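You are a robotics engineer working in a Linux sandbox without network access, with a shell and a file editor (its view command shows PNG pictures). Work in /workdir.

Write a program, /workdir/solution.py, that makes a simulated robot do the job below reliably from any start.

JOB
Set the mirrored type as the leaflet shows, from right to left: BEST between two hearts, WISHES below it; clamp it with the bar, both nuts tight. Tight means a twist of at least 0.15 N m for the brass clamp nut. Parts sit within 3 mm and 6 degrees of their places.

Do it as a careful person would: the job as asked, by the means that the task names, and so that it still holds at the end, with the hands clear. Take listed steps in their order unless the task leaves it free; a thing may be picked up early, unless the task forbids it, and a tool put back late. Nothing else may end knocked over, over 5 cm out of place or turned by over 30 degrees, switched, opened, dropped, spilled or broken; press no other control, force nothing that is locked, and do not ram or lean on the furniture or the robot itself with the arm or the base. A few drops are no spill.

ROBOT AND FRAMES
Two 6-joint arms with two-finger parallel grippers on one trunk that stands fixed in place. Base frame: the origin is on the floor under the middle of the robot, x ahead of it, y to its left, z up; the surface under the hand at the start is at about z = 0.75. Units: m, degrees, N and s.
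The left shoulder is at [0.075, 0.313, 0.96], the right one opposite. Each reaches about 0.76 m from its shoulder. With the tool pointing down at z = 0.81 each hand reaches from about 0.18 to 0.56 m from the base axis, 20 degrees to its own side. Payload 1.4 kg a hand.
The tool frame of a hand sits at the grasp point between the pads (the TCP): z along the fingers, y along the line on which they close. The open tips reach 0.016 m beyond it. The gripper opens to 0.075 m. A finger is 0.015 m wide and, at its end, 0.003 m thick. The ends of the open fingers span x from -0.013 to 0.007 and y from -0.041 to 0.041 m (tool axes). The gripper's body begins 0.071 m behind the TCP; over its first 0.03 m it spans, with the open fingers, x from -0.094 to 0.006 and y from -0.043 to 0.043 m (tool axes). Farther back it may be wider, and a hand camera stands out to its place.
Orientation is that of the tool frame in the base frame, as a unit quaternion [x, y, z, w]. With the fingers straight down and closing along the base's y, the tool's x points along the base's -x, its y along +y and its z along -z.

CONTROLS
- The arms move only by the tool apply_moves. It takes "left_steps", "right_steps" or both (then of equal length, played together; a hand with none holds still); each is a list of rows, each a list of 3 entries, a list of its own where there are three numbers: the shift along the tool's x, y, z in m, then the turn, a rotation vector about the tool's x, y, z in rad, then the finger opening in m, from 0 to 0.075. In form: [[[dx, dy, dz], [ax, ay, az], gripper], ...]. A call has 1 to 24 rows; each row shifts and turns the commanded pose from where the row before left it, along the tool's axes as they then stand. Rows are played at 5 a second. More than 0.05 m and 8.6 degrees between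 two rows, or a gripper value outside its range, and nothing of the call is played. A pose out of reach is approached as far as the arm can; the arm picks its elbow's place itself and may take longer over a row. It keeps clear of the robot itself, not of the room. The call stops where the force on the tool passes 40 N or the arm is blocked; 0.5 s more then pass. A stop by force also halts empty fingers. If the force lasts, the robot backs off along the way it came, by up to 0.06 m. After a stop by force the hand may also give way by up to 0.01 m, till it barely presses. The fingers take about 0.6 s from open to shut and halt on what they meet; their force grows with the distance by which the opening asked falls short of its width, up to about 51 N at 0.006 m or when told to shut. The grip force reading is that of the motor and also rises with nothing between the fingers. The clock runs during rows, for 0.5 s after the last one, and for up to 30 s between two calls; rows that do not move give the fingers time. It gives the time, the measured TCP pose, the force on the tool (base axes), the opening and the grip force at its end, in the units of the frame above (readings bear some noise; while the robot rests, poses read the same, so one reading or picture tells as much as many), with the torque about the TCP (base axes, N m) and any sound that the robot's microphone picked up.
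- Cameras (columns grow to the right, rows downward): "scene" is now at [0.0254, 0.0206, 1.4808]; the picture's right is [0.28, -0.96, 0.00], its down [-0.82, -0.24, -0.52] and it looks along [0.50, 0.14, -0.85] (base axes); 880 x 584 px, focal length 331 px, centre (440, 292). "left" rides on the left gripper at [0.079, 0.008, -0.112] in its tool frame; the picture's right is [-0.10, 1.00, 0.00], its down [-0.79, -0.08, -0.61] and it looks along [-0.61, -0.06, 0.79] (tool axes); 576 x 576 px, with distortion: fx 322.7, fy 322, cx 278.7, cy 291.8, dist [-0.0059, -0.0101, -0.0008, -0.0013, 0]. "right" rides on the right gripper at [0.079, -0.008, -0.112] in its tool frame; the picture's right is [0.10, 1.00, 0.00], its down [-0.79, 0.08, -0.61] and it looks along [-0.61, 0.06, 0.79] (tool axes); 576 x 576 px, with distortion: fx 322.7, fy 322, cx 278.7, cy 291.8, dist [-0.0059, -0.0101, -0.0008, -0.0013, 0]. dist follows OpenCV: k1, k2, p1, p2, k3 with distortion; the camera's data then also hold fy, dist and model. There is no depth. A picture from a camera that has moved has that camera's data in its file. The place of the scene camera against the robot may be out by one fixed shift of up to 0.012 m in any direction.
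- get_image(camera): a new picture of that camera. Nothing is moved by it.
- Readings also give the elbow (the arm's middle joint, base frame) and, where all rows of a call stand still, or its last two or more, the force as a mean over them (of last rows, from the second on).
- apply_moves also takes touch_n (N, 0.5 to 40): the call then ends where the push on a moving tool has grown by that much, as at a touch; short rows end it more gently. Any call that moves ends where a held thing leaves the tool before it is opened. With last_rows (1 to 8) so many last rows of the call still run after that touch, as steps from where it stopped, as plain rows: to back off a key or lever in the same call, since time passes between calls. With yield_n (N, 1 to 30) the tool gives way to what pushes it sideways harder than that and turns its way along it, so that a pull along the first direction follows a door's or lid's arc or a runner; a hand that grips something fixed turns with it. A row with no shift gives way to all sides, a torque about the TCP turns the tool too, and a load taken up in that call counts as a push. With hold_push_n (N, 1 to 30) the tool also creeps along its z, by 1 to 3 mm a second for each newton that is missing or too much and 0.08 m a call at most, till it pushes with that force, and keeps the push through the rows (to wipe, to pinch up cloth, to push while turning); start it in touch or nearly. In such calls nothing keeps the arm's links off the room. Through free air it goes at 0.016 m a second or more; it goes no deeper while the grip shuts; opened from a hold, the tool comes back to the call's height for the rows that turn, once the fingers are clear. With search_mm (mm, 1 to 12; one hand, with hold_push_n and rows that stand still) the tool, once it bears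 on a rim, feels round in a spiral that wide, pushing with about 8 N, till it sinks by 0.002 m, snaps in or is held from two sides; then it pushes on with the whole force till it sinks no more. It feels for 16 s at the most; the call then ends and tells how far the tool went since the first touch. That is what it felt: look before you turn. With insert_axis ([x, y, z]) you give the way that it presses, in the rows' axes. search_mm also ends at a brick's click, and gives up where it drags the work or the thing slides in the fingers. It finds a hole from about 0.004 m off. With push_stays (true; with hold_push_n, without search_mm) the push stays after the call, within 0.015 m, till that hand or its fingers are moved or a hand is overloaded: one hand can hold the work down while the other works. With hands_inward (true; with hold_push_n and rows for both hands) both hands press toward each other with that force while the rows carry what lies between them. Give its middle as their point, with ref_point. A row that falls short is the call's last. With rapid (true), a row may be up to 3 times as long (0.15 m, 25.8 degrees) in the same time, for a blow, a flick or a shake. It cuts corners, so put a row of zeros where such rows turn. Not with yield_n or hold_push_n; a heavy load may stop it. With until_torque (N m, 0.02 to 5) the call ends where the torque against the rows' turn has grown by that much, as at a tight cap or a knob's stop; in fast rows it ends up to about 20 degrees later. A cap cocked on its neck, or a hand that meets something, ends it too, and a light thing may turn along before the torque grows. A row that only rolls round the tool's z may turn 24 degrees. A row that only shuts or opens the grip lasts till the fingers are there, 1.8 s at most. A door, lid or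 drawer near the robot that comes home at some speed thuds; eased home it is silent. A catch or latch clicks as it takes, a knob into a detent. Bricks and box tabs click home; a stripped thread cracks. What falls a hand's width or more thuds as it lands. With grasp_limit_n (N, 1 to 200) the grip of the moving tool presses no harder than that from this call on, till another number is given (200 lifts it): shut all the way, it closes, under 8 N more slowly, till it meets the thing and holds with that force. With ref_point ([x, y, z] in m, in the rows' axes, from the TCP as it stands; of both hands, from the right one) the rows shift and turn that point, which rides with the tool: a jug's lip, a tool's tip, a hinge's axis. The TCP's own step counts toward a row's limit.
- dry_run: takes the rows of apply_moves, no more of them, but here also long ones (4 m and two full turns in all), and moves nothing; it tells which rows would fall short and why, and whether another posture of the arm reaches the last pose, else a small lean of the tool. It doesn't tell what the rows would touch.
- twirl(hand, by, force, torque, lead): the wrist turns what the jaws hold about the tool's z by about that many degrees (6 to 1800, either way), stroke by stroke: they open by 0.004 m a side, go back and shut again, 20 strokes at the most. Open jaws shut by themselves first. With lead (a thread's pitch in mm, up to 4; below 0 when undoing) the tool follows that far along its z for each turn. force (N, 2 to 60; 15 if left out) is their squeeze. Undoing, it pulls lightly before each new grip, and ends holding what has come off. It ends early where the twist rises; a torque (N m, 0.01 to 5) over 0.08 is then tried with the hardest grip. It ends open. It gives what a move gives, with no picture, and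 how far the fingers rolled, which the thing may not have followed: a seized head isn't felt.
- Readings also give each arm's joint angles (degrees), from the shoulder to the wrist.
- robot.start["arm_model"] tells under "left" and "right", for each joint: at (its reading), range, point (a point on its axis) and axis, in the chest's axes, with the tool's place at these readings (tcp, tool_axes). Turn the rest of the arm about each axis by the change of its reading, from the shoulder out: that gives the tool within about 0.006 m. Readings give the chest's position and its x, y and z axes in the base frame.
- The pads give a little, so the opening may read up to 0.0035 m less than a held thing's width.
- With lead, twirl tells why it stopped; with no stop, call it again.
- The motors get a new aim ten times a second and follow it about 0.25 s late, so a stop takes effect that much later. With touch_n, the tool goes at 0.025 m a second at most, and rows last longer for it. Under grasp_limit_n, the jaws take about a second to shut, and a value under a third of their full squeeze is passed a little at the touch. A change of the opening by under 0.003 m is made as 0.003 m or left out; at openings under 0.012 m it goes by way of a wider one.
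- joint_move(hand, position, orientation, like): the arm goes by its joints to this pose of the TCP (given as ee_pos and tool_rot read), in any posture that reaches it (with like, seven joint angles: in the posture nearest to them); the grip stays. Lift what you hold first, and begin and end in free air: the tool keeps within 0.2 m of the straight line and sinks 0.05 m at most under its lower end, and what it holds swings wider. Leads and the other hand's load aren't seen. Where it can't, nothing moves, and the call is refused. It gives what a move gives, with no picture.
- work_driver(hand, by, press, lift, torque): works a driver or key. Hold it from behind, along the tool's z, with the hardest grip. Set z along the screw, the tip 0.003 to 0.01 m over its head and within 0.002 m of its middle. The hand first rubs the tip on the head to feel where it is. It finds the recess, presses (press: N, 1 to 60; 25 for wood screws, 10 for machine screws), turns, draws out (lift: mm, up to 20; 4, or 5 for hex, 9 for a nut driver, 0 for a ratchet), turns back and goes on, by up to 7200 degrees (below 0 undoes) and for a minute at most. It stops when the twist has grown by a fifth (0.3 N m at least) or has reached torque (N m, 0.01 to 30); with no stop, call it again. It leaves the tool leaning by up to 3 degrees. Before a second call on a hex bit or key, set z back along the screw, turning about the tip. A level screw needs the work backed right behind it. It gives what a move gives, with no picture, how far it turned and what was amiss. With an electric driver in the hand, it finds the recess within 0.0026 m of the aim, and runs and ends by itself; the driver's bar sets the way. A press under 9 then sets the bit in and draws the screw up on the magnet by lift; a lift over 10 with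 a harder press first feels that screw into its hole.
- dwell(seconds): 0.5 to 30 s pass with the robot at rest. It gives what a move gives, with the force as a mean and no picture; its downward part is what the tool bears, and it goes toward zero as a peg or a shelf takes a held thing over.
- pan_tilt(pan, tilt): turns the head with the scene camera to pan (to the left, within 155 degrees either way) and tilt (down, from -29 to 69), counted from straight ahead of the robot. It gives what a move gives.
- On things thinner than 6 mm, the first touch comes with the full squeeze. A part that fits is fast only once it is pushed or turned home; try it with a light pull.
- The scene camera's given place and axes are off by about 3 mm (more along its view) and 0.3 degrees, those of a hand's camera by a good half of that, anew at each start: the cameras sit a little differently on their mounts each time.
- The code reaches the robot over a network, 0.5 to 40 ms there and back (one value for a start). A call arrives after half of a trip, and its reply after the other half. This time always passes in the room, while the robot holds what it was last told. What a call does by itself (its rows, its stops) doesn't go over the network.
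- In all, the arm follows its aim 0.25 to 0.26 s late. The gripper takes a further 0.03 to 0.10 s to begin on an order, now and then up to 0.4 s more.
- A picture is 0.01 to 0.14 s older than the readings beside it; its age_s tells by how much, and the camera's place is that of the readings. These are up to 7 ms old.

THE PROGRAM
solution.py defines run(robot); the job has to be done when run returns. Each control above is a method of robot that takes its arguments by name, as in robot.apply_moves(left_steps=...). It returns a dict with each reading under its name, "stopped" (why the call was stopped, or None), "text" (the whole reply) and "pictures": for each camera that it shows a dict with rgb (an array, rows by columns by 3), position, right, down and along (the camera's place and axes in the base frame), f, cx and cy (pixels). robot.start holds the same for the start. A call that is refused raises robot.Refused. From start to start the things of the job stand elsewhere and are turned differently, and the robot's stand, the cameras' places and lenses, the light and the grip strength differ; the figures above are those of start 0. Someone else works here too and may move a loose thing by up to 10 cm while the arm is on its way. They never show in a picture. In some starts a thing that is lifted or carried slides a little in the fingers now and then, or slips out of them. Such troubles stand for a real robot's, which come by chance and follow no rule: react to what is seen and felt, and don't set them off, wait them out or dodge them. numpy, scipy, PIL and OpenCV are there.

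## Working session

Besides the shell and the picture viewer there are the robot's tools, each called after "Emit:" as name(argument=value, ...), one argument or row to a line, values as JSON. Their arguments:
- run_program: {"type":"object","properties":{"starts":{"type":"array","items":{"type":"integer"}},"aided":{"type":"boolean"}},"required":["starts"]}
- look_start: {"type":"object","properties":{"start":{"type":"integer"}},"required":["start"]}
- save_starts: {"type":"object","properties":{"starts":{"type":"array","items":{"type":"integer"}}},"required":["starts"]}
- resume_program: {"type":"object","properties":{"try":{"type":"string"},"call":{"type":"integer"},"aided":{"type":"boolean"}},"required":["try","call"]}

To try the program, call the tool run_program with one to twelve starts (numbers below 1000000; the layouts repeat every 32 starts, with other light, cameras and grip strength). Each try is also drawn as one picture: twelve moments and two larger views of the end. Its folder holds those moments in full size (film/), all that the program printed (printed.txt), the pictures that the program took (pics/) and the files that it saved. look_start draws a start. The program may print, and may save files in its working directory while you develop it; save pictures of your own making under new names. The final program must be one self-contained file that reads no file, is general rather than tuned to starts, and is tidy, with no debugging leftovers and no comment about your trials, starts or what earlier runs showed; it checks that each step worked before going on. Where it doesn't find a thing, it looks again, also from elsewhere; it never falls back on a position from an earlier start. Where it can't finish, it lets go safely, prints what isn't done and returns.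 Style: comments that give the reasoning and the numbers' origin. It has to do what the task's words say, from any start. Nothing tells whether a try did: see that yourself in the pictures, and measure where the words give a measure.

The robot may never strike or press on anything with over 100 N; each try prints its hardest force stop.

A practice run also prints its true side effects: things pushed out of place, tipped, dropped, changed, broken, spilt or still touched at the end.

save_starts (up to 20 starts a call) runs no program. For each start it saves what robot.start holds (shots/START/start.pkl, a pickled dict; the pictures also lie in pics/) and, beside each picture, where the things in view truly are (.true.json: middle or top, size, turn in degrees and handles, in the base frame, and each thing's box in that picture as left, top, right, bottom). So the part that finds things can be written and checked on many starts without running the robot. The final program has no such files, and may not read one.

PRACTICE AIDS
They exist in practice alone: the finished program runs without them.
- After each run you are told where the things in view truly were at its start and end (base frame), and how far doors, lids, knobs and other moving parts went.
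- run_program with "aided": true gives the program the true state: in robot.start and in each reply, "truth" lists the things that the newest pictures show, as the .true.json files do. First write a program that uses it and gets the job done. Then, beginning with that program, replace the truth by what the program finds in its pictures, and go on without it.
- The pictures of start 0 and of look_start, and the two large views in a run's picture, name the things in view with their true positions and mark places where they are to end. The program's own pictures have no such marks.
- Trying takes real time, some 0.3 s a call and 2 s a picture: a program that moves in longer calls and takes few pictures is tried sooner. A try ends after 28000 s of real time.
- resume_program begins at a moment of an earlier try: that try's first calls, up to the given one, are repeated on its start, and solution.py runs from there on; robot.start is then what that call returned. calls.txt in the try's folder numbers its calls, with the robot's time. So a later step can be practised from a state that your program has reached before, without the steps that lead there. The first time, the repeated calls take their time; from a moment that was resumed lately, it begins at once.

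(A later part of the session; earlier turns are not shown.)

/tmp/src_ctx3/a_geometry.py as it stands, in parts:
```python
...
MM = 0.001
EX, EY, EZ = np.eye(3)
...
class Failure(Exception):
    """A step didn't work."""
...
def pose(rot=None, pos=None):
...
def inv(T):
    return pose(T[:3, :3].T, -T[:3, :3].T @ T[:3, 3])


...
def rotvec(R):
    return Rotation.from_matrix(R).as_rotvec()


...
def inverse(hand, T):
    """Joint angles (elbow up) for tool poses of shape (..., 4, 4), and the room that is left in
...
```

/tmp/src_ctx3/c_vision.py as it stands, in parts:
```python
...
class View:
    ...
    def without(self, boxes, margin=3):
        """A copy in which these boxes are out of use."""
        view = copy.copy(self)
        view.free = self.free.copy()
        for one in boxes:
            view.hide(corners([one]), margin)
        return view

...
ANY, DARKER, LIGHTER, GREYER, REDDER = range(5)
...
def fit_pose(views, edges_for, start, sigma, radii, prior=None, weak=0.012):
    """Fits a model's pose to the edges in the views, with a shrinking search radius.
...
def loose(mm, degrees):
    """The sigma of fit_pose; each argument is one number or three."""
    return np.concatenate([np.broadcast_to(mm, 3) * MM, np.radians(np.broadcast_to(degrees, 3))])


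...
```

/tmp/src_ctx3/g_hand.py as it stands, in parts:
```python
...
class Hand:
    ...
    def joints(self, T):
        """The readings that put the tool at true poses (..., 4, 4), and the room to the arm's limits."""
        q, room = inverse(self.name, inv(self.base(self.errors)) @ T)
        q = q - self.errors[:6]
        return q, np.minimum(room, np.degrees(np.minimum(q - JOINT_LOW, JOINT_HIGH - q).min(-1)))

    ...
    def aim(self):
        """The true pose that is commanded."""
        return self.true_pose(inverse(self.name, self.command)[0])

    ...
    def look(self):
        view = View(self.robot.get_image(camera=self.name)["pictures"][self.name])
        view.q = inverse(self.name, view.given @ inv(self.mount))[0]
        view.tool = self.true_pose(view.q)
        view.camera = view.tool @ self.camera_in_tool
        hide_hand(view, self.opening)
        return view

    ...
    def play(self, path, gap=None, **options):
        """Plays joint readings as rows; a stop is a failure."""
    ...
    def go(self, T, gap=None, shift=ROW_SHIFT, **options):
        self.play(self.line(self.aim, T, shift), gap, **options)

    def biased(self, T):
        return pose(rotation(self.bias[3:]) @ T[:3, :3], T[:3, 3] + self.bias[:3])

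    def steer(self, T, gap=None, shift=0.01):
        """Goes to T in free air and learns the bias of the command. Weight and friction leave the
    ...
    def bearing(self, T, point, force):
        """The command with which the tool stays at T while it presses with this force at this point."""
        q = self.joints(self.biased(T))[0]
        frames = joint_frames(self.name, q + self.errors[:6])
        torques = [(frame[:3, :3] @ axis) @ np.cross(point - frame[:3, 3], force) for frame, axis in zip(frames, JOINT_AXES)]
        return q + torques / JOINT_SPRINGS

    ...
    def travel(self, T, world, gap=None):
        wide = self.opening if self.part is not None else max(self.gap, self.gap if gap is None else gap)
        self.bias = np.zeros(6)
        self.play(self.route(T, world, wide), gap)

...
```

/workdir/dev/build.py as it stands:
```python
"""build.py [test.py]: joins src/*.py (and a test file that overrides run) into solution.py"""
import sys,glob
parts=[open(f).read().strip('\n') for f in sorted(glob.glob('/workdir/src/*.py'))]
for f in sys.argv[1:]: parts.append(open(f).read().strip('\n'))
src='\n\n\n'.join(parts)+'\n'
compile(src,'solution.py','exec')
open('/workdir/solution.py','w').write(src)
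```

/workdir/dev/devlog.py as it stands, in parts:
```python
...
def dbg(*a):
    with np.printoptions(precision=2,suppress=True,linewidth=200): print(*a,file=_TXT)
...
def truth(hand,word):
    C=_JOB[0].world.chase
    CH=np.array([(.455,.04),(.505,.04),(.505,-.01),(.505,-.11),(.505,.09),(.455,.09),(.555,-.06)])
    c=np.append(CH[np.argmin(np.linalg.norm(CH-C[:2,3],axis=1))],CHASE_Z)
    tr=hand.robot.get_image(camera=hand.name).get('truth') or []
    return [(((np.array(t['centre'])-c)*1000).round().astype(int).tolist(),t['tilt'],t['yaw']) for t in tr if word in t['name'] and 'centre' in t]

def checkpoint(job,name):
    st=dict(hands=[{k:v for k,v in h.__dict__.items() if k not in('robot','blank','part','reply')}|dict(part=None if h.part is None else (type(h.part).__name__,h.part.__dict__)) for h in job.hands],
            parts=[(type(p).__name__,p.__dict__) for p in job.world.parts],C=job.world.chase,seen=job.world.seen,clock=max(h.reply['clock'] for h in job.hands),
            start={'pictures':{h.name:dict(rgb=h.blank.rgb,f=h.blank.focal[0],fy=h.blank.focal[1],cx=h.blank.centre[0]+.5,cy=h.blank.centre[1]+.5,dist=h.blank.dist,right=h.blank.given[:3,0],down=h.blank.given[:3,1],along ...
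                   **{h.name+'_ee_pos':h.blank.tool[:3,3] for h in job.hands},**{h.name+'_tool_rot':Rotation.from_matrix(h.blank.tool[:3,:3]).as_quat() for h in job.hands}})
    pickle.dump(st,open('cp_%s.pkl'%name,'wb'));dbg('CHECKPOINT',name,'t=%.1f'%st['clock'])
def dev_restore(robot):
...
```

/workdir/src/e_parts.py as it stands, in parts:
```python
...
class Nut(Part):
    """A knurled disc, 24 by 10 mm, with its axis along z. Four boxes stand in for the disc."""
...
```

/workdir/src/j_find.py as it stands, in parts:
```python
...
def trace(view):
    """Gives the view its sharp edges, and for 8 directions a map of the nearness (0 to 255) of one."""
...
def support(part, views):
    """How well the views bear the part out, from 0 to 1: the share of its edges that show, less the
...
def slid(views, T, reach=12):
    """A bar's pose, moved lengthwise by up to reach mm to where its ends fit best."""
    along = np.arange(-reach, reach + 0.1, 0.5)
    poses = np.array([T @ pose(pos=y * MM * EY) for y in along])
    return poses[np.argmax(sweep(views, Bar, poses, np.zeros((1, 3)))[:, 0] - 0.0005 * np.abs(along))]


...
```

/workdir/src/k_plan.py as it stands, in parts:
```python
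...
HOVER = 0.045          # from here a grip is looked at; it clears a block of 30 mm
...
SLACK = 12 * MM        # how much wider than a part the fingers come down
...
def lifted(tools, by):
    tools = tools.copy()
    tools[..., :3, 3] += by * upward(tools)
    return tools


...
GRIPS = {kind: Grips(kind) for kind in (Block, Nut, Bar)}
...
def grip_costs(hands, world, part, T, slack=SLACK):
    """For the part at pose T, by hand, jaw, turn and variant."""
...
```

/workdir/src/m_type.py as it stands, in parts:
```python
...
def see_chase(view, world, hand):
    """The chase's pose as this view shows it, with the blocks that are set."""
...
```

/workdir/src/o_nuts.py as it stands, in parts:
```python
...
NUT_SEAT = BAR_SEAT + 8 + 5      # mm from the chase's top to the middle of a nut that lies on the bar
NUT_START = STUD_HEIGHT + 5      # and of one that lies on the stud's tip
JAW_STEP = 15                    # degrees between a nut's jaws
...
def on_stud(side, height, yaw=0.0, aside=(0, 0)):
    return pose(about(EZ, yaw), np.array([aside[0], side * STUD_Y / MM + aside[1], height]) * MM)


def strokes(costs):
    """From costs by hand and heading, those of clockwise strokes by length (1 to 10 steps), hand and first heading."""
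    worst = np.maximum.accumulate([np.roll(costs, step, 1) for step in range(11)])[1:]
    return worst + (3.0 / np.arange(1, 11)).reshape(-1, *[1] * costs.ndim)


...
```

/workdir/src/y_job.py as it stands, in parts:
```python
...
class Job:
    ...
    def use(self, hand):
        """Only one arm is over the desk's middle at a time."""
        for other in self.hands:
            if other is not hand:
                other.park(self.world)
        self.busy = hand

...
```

```bash
cd /workdir
cat >> src/o_nuts.py <<'EOF'


def see_nut(view, world, chase, nut):
    """The height (mm) of a nut on its stud, and the support."""
    view = view.without([one for part in world.parts if isinstance(part, Block) for one in part.boxes])
    trace(view)
    trial = Nut(None)
    trial.fine = trial.coarse = Nut.fine[Nut.fine[:, 6] == ANY]      # the stud fills its hole
    fits = []
    for height in range(NUT_SEAT, int(NUT_START) + 1, 3):
        trial.pose = chase @ on_stud(nut.side, height)
        trial.pose = fit_pose([view], trial.edges, trial.pose, loose((0.3, 0.3, 3), 0.3), (4, 3, 2))[0]
        fits.append((support(trial, [view]), (inv(chase) @ trial.pose)[2, 3] / MM))
    return max(fits)[::-1]


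def choose_strokes(hands, world, nut):
    """The hand, its grip at a stroke's beginning, and the stroke's length in degrees."""
    costs = strokes(np.maximum(*(grip_costs(hands, world, nut, world.chase @ on_stud(nut.side, z)) for z in (NUT_SEAT, NUT_START))))
    if not np.isfinite(costs.min()):
        raise Failure("there is no room to turn the nut")
    steps, h, j, k, v = np.unravel_index(costs.argmin(), costs.shape)
    return hands[h], GRIPS[Nut].tools[j, k, v], (steps + 1) * JAW_STEP


def tighten(hand, world, nut, grip, length, count=24, squeeze=20):
    chase, height, gap = world.seen, (inv(world.seen) @ nut.pose)[2, 3] / MM, 0.024 + SLACK + 2 * MM
    turns = np.linspace(0, length, length // 8 + 2)

    def tool(turn, lift=0.0):
        return chase @ on_stud(nut.side, height + lift, -turn) @ grip

    hand.travel(tool(0, 30), world, gap)
    for lift in (15, 6):
        hand.steer(tool(0, lift))
    for n in range(count):
        view = hand.look()
        chase = see_chase(view, world, hand)
        seen, merit = see_nut(view, world, chase, nut)
        height = seen if merit > 0.5 else height
        hand.steer(tool(0))
        before = (inv(chase) @ hand.pose @ inv(grip))[:3, 3] * 1000 - [0, nut.side * 108, 0]
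        hand.play([], 0.0, grasp_limit_n=squeeze)
        hand.play([], 0.0)
        m0 = hand.reply[hand.name + '_ft_torque'][2]
        hand.play([hand.bearing(tool(turn), tool(turn)[:3, 3], -1.5 * EZ) for turn in list(turns[1:]) + [length]])
        rel = inv(hand.aim) @ hand.pose
        lag = np.degrees(rotvec(hand.pose[:3, :3] @ hand.aim[:3, :3].T))
        dbg('   stroke', n, '%.1f %.2f' % (seen, merit), before, 'lag', lag, 'dq', np.degrees(hand.q - inverse(hand.name, hand.command)[0]), 'M', m0, hand.reply[hand.name + '_ft_torque'][2], hand.reply[hand.name + '_gripper_force'], hand.opening, [t for t in truth(hand, 'nut') if abs(t[0][1] - 108 * nut.side) < 9], hand.reply.get('sound'))
        hand.play([], gap)
        hand.play([hand.joints(hand.biased(tool(turn, 4)))[0] for turn in turns[::-1]])
    hand.play([], gap, grasp_limit_n=200)
    hand.go(lifted(hand.aim, HOVER), shift=0.015)
EOF
cat > dev/x_nut.py <<'EOF'
def run(robot):
    job=dev_restore(robot);W=job.world
    nut=[p for p in W.parts if isinstance(p,Nut) and hasattr(p,'side')][0]
    hand,grip,length=choose_strokes(job.hands,W,nut);dbg(hand.name,length,grip[:3,2],grip[:3,3]*1000)
    job.use(hand);hand.tag='turn'
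    tighten(hand,W,nut,grip,length,18)
    checkpoint(job,'tight')
EOF
python3 dev/build.py dev/devlog.py dev/x_nut.py; tail -3 runs/021_start0/calls.txt
```

```text
746 841.7 s apply_moves
747 841.7 s get_image
748 841.8 s get_image
```

```bash
cd /workdir && ls && wc -l src/*.py dev/x_*.py dev/devlog.py && cat dev/x_nut.py && cat src/o_nuts.py
```

```text
dev
dev.txt
pics
runs
shots
solution.py
src
start0
   148 src/a_geometry.py
    73 src/b_shapes.py
   225 src/c_vision.py
    38 src/d_chase.py
   138 src/e_parts.py
    44 src/f_world.py
   240 src/g_hand.py
    57 src/h_setup.py
    41 src/i_survey.py
   228 src/j_find.py
   152 src/k_plan.py
   140 src/l_handle.py
   109 src/m_type.py
   105 src/n_bar.py
   124 src/o_nuts.py
   164 src/y_job.py
     7 dev/x_bar.py
    47 dev/x_collect.py
    43 dev/x_common.py
    20 dev/x_dry.py
    12 dev/x_grip.py
    34 dev/x_hyst.py
    98 dev/x_ins.py
    64 dev/x_ins2.py
    63 dev/x_ins3.py
     9 dev/x_main.py
     7 dev/x_nut.py
    18 dev/x_osc.py
    16 dev/x_stiff.py
    38 dev/x_survey.py
    10 dev/x_survey2.py
   111 dev/devlog.py
  2623 total
def run(robot):
    job=dev_restore(robot);W=job.world
    nut=[p for p in W.parts if isinstance(p,Nut) and hasattr(p,'side')][0]
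    hand,grip,length=choose_strokes(job.hands,W,nut);dbg(hand.name,length,grip[:3,2],grip[:3,3]*1000)
    job.use(hand);hand.tag='turn'
    tighten(hand,W,nut,grip,length,18)
    checkpoint(job,'tight')
# ---------------------------------------------------------------- the nuts
# A hand that points straight down hardly reaches the studs, so it may lean, and it turns the nut in
# strokes round the stud's axis rather than round its own.

NUT_SEAT = BAR_SEAT + 8 + 5      # mm from the chase's top to the middle of a nut that lies on the bar
NUT_START = STUD_HEIGHT + 5      # and of one that lies on the stud's tip
JAW_STEP = 15                    # degrees between a nut's jaws
FLIP = pose(about(EX, 180))


def on_stud(side, height, yaw=0.0, aside=(0, 0)):
    return pose(about(EZ, yaw), np.array([aside[0], side * STUD_Y / MM + aside[1], height]) * MM)


def strokes(costs):
    """From costs by hand and heading, those of clockwise strokes by length (1 to 10 steps), hand and first heading."""
    worst = np.maximum.accumulate([np.roll(costs, step, 1) for step in range(11)])[1:]
    return worst + (3.0 / np.arange(1, 11)).reshape(-1, *[1] * costs.ndim)


def starting_costs(hands, world, nut, side):
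    """Of each grip for putting the nut on the stud and giving it a first stroke, either face up."""
    options = []
    for flip in (np.eye(4), FLIP):
        T = world.chase @ on_stud(side, NUT_START - 3) @ flip
        costs = grip_costs(hands, world, nut, T) + 1.5 * obliqueness(hands[0], T @ GRIPS[Nut].tools) ** 2
        options.append(strokes(costs).min((0, 2), keepdims=True)[0] + 0 * GRIPS[Nut].widths[:, None, None])
    return np.min(options, 0)


def start_nut(hand, world, side):
    nut = hand.part
    if hand.grip[2, 2] > 0:
        hand.grip = FLIP @ hand.grip
    tools = np.array([world.chase @ on_stud(side, NUT_START - 3, yaw) @ hand.grip for yaw in range(0, 360, JAW_STEP)])
    costs = strokes((strain(hand, tools) + crowding(world, tools, hand.width + SLACK, nut))[None])[:, 0]
    steps, first = np.unravel_index(costs.argmin(), costs.shape)
    first, length = first * JAW_STEP, (steps + 1) * JAW_STEP
    dbg('   first stroke', first, length, costs.min())
    chase = world.seen

    def tool(height, turn=0.0, aside=(0, 0)):
        return chase @ on_stud(side, height, first - turn, aside) @ hand.grip

    def pressing(push, *where):
        return hand.bearing(tool(*where), apply(chase, [0, side * STUD_Y, STUD_HEIGHT * MM]), -push * EZ)

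    def note_(tag):
        rel = inv(chase) @ hand.pose @ inv(hand.grip)
        dbg('   ' + tag, (rel[:3, 3] - [0, side * STUD_Y, 0]) * 1000, rel[:3, 2], '%.1f' % heading(rel[:3, 0]), hand.opening, hand.reply[hand.name + '_ft_torque'], truth(hand, 'nut'), hand.reply.get('sound'))

    hand.travel(tool(NUT_START + 25), world)
    for height in (16, 9):
        hand.steer(tool(NUT_START + height))
    view = hand.look()
    dbg('   held', check_held(hand, view))
    chase = see_chase(view, world, hand)
    hand.steer(tool(NUT_START + 3))
    note_('hover')
    hand.play([pressing(push, NUT_START + height) for height, push in ((1, 0), (-1, 0), (-2, 1), (-2, 2), (-2, 3), (-2, 3))])
    note_('land')
    hand.look()
    hand.play([pressing(3, NUT_START - 2, turn) for turn in np.linspace(0, length, length // 7 + 1)[1:]])
    note_('turned')
    dbg(hand.reply['text'])
    hand.look()
    nut.pose, nut.side = chase @ on_stud(side, NUT_START - 2), side
    world.parts.append(nut)
    let_go(hand, hand.width)
    hand.look()
    note_('free')


def see_nut(view, world, chase, nut):
    """The height (mm) of a nut on its stud, and the support."""
    view = view.without([one for part in world.parts if isinstance(part, Block) for one in part.boxes])
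    trace(view)
    trial = Nut(None)
    trial.fine = trial.coarse = Nut.fine[Nut.fine[:, 6] == ANY]      # the stud fills its hole
    fits = []
    for height in range(NUT_SEAT, int(NUT_START) + 1, 3):
        trial.pose = chase @ on_stud(nut.side, height)
        trial.pose = fit_pose([view], trial.edges, trial.pose, loose((0.3, 0.3, 3), 0.3), (4, 3, 2))[0]
        fits.append((support(trial, [view]), (inv(chase) @ trial.pose)[2, 3] / MM))
    return max(fits)[::-1]


def choose_strokes(hands, world, nut):
    """The hand, its grip at a stroke's beginning, and the stroke's length in degrees."""
    costs = strokes(np.maximum(*(grip_costs(hands, world, nut, world.chase @ on_stud(nut.side, z)) for z in (NUT_SEAT, NUT_START))))
    if not np.isfinite(costs.min()):
        raise Failure("there is no room to turn the nut")
    steps, h, j, k, v = np.unravel_index(costs.argmin(), costs.shape)
    return hands[h], GRIPS[Nut].tools[j, k, v], (steps + 1) * JAW_STEP


def tighten(hand, world, nut, grip, length, count=24, squeeze=20):
    chase, height, gap = world.seen, (inv(world.seen) @ nut.pose)[2, 3] / MM, 0.024 + SLACK + 2 * MM
    turns = np.linspace(0, length, length // 8 + 2)

    def tool(turn, lift=0.0):
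        return chase @ on_stud(nut.side, height + lift, -turn) @ grip

    hand.travel(tool(0, 30), world, gap)
    for lift in (15, 6):
        hand.steer(tool(0, lift))
    for n in range(count):
        view = hand.look()
        chase = see_chase(view, world, hand)
        seen, merit = see_nut(view, world, chase, nut)
        height = seen if merit > 0.5 else height
        hand.steer(tool(0))
        before = (inv(chase) @ hand.pose @ inv(grip))[:3, 3] * 1000 - [0, nut.side * 108, 0]
        hand.play([], 0.0, grasp_limit_n=squeeze)
        hand.play([], 0.0)
        m0 = hand.reply[hand.name + '_ft_torque'][2]
        hand.play([hand.bearing(tool(turn), tool(turn)[:3, 3], -1.5 * EZ) for turn in list(turns[1:]) + [length]])
        rel = inv(hand.aim) @ hand.pose
        lag = np.degrees(rotvec(hand.pose[:3, :3] @ hand.aim[:3, :3].T))
        dbg('   stroke', n, '%.1f %.2f' % (seen, merit), before, 'lag', lag, 'dq', np.degrees(hand.q - inverse(hand.name, hand.command)[0]), 'M', m0, hand.reply[hand.name + '_ft_torque'][2], hand.reply[hand.name + '_gripper_force'], hand.opening, [t for t in truth(hand, 'nut') if abs(t[0][1] - 108 * nut.side) < 9], hand.reply.get('sound'))
        hand.play([], gap)
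        hand.play([hand.joints(hand.biased(tool(turn, 4)))[0] for turn in turns[::-1]])
    hand.play([], gap, grasp_limit_n=200)
    hand.go(lifted(hand.aim, HOVER), shift=0.015)
```

Emit:
resume_program(
  try="021_start0",
  call=748,
  aided=true,
)

```text
start 0: the program crashed; ended at 1082 s after 145 calls; force stops 0; side effects: none; picture: runs/022_start0/film.png
truly, at the start (base frame, m): heart type block middle [0.367, 0.367, 0.76], turned 137.0 degrees; letter b type block middle [0.557, -0.202, 0.774], turned 0.0 degrees; letter e type block middle [0.519, 0.284, 0.774], turned 43.0 degrees; letter s type block middle [0.357, -0.13, 0.765], turned -133.0 degrees; letter t type block middle [0.448, 0.399, 0.76], turned -176.0 degrees; heart type block middle [0.254, -0.139, 0.765], turned -60.0 degrees; letter w type block middle [0.567, 0.391, 0.76], turned 109.0 degrees; letter i type block middle [0.439, -0.214, 0.774], turned -100.0 degrees; letter s type block middle [0.394, -0.264, 0.774], turned 16.0 degrees; letter h type block middle [0.451, -0.287, 0.774], turned 69.0 degrees; letter e type block middle [0.549, 0.22, 0.774], turned -90.0 degrees; letter s type block middle [0.364, 0.301, 0.76], turned -14.0 degrees; clamp bar middle [0.551, 0.04, 0.771], turned -90.0 degrees; brass clamp nut middle [0.499, -0.152, 0.764], turned 17.0 degrees; brass clamp nut middle [0.424, -0.169, 0.764], turned -164.0 degrees; letter a type block middle [0.489, 0.33, 0.774], turned -90.0 degrees
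truly, at the end (base frame, m): heart type block middle [0.476, 0.101, 0.78], turned -89.0 degrees; letter b type block middle [0.476, 0.005, 0.78], turned -91.0 degrees; letter e type block middle [0.432, 0.077, 0.78], turned -90.0 degrees; letter s type block middle [0.476, 0.053, 0.78], turned -90.0 degrees; letter t type block middle [0.476, 0.077, 0.78], turned -90.0 degrees; heart type block middle [0.476, -0.019, 0.78], turned -90.0 degrees; letter w type block middle [0.432, -0.019, 0.78], turned -90.0 degrees; letter i type block middle [0.432, 0.005, 0.78], turned -90.0 degrees; letter s type block middle [0.432, 0.029, 0.78], turned -90.0 degrees; letter h type block middle [0.432, 0.053, 0.78], turned -90.0 degrees; letter e type block middle [0.476, 0.029, 0.78], turned -90.0 degrees; letter s type block middle [0.432, 0.101, 0.78], turned -90.0 degrees; clamp bar middle [0.455, 0.041, 0.779], turned -90.0 degrees; brass clamp nut middle [0.498, -0.151, 0.764], turned 17.0 degrees; brass clamp nut middle [0.454, -0.067, 0.784], turned -163.0 degrees; steel type chase middle [0.454, 0.041, 0.775], turned -90.0 degrees
Traceback (most recent call last):
  File "solution.py", line 2177, in run
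    tighten(hand,W,nut,grip,length,18)
    ~~~~~~~^^^^^^^^^^^^^^^^^^^^^^^^^^^
  File "solution.py", line 1883, in tighten
    hand.play([hand.bearing(tool(turn), tool(turn)[:3, 3], -1.5 * EZ) for turn in list(turns[1:]) + [length]])
    ~~~~~~~~~^^^^^^^^^^^^^^^^^^^^^^^^^^^^^^^^^^^^^^^^^^^^^^^^^^^^^^^^^^^^^^^^^^^^^^^^^^^^^^^^^^^^^^^^^^^^^^^^^
  File "solution.py", line 2098, in _logged_play
    r=_play(self,*a,**k)
  File "solution.py", line 837, in play
    raise Failure(f"the {self.name} hand was stopped: {why}")
<run_path>.Failure: the right hand was stopped: stopped in row 20 (right hand): the held thing left the tool; the commanded pose is now the measured one
```

```bash
cd /workdir && cat runs/022_start0/dev.txt | cut -c1-400 && tail -20 runs/022_start0/calls.txt | cut -c1-250
```

```text
restored /workdir/runs/021_start0/cp_nut.pkl
right 150 [ 0.    0.17 -0.98] [ 0.   -3.13 17.73]
   chase [-2.03  2.54 -1.17] 0.72 352
   stroke 0 21.0 0.64 [ 0.02 -0.34 21.69] lag [-0.33 -1.2   0.31] dq [ 0.03 -0.9   0.33 -0.37 -0.86  0.27] M -0.02 0.03 16.3 0.0226 [([-1, -107, 20], 0, 13.0)] None
   chase [-2.48  3.17 -0.75] 0.75 253
   stroke 1 20.7 0.64 [-0.23  0.21 19.01] lag [-0.29 -0.76  0.22] dq [-0.04 -0.4   0.13 -0.31 -0.61  0.25] M -0.02 0.05 18.8 0.0226 [([-1, -107, 20], 0, -136.0)] None
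   chase [-2.23  2.8  -1.14] 0.75 263
   stroke 2 20.2 0.62 [-0.7  -0.09 19.02] lag [-0.09 -0.56  0.47] dq [-0.01 -0.48 -0.04 -0.02 -0.34  0.49] M 0.01 0.02 19.1 0.0226 [([-1, -107, 19], 0, 75.0)] None
   chase [-2.62  2.73 -0.64] 0.70 253
   stroke 3 19.8 0.59 [ 1.49  1.25 19.78] lag [ 0.14 -0.69  0.34] dq [-0.24 -0.26 -0.05 -0.46 -0.2   0.57] M 0.04 0.06 18.8 0.0226 [([-1, -107, 19], 0, -74.0)] None
   chase [-2.36  2.27 -0.32] 0.74 240
   stroke 4 19.5 0.64 [ 1.1  -1.9  17.04] lag [ 0.03 -0.58  0.26] dq [-0.12  0.08 -0.2  -0.47 -0.25  0.38] M 0.02 0.04 18.5 0.0226 [([-1, -107, 18], 0, 136.0)] None
   chase [-2.62  2.53 -0.22] 0.72 247
   stroke 5 19.1 0.64 [ 1.23  0.61 18.3 ] lag [ 0.17 -0.84  0.53] dq [-0.25 -0.1   0.09 -0.94 -0.26  0.77] M 0.02 0.03 18.9 0.0226 [([-1, -107, 18], 0, -13.0)] None
   chase [-2.79  2.43 -0.53] 0.72 230
   stroke 6 18.8 0.63 [ 0.35 -1.65 17.04] lag [ 0.02 -0.63  0.69] dq [-0.27  0.28 -0.24 -0.77 -0.28  0.97] M -0.03 0.02 18.7 0.0226 [([-1, -107, 17], 0, -162.0)] None
   chase [-2.36  2.34  0.14] 0.74 248
   stroke 7 18.2 0.62 [-0.9   0.67 14.89] lag [-0.3  -0.77  0.47] dq [-0.07  0.37  0.08 -1.08 -0.64  0.54] M -0.01 0.06 18.8 0.0226 [([-1, -107, 17], 0, 48.0)] None
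   chase [-3.65  2.46 -1.14] 0.75 250
   stroke 8 18.0 0.66 [ 1.89  0.61 18.77] lag [ 0.26 -0.83  0.42] dq [-0.36  0.32 -0.34 -0.96 -0.17  0.78] M 0.02 0.06 17.3 0.0226 [([-1, -107, 17], 0, -102.0)] None
   chase [-2.71  2.63 -0.48] 0.75 232
   stroke 9 17.5 0.64 [-0.23 -1.22 16.69] lag [ 0.03 -0.78  0.55] dq [-0.37  0.27  0.01 -1.12 -0.35  0.92] M 0.01 0.01 19.0 0.0226 [([-1, -107, 16], 0, 108.0)] None
   chase [-1.98  2.03  0.1 ] 0.72 240
   stroke 10 18.3 0.62 [ 0.08  0.07 16.3 ] lag [ 0.09 -0.41  0.46] dq [-0.35  0.73 -0.32 -0.94 -0.12  0.81] M 0.02 0.0 18.3 0.0226 [([-1, -107, 16], 0, -42.0)] None
   chase [-2.6   2.26 -0.11] 0.73 254
   stroke 11 18.8 0.61 [-1.63  0.48 15.12] lag [-0.16 -0.18  0.46] dq [-0.37  1.3  -0.28 -1.24 -0.23  0.83] M 0.0 -0.01 18.4 0.0226 [([-1, -107, 15], 0, 168.0)] None
   chase [-2.47  2.28 -0.66] 0.74 262
   stroke 12 18.3 0.61 [ 2.73  0.25 19.52] lag [ 0.68 -0.49  0.98] dq [-0.28  0.68 -0.14 -1.5   0.36  1.27] M -0.01 0.01 18.6 0.0224 [([-1, -107, 15], 0, 18.0)] None
   chase [-2.52  1.97 -0.2 ] 0.75 243
   stroke 13 15.7 0.63 [ 1.12 -1.01 15.7 ] lag [ 0.34 -0.73  0.38] dq [-0.46  0.82  0.01 -1.76 -0.06  0.84] M 0.04 0.05 16.8 0.0226 [([-1, -107, 15], 0, -132.0)] None
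   chase [-2.25  1.54 -0.37] 0.68 214
   stroke 14 17.2 0.61 [-0.87 -0.71 13.53] lag [ 0.08 -0.47  0.44] dq [-0.39  1.41 -0.08 -1.92 -0.16  0.83] M 0.04 0.01 18.0 0.0226 [([-1, -107, 14], 0, 78.0)] None
   chase [-3.    2.85  0.02] 0.67 235
   stroke 15 16.7 0.65 [ 0.22  0.49 15.45] lag [ 0.13 -0.81  0.38] dq [-0.61  1.18  0.23 -2.34 -0.27  0.99] M 0.01 0.01 19.4 0.0226 [([-1, -107, 14], 0, -72.0)] None
   chase [-3.16  2.64 -0.06] 0.68 234
   stroke 16 14.6 0.63 [ 2.33  0.02 16.36] lag [ 0.68 -0.4   1.2 ] dq [-0.43  1.35 -0.57 -1.72  0.4   1.64] M -0.02 0.13 18.6 0.0226 [([-1, -107, 14], 0, -157.0)] None
   chase [-3.02  1.47  0.54] 0.73 211
874 1048.8 s apply_moves
875 1049.5 s apply_moves
876 1054.0 s apply_moves
877 1054.0 s get_image
878 1055.0 s apply_moves
879 1059.5 s apply_moves
880 1059.5 s get_image
881 1060.4 s apply_moves
882 1061.9 s apply_moves
883 1062.6 s apply_moves
884 1067.2 s apply_moves
885 1067.2 s get_image
886 1067.9 s apply_moves
887 1072.4 s apply_moves
888 1072.4 s get_image
889 1073.3 s apply_moves
890 1074.8 s apply_moves
891 1075.6 s apply_moves
892 1081.7 s apply_moves
893 1082.5 s joint_move
```

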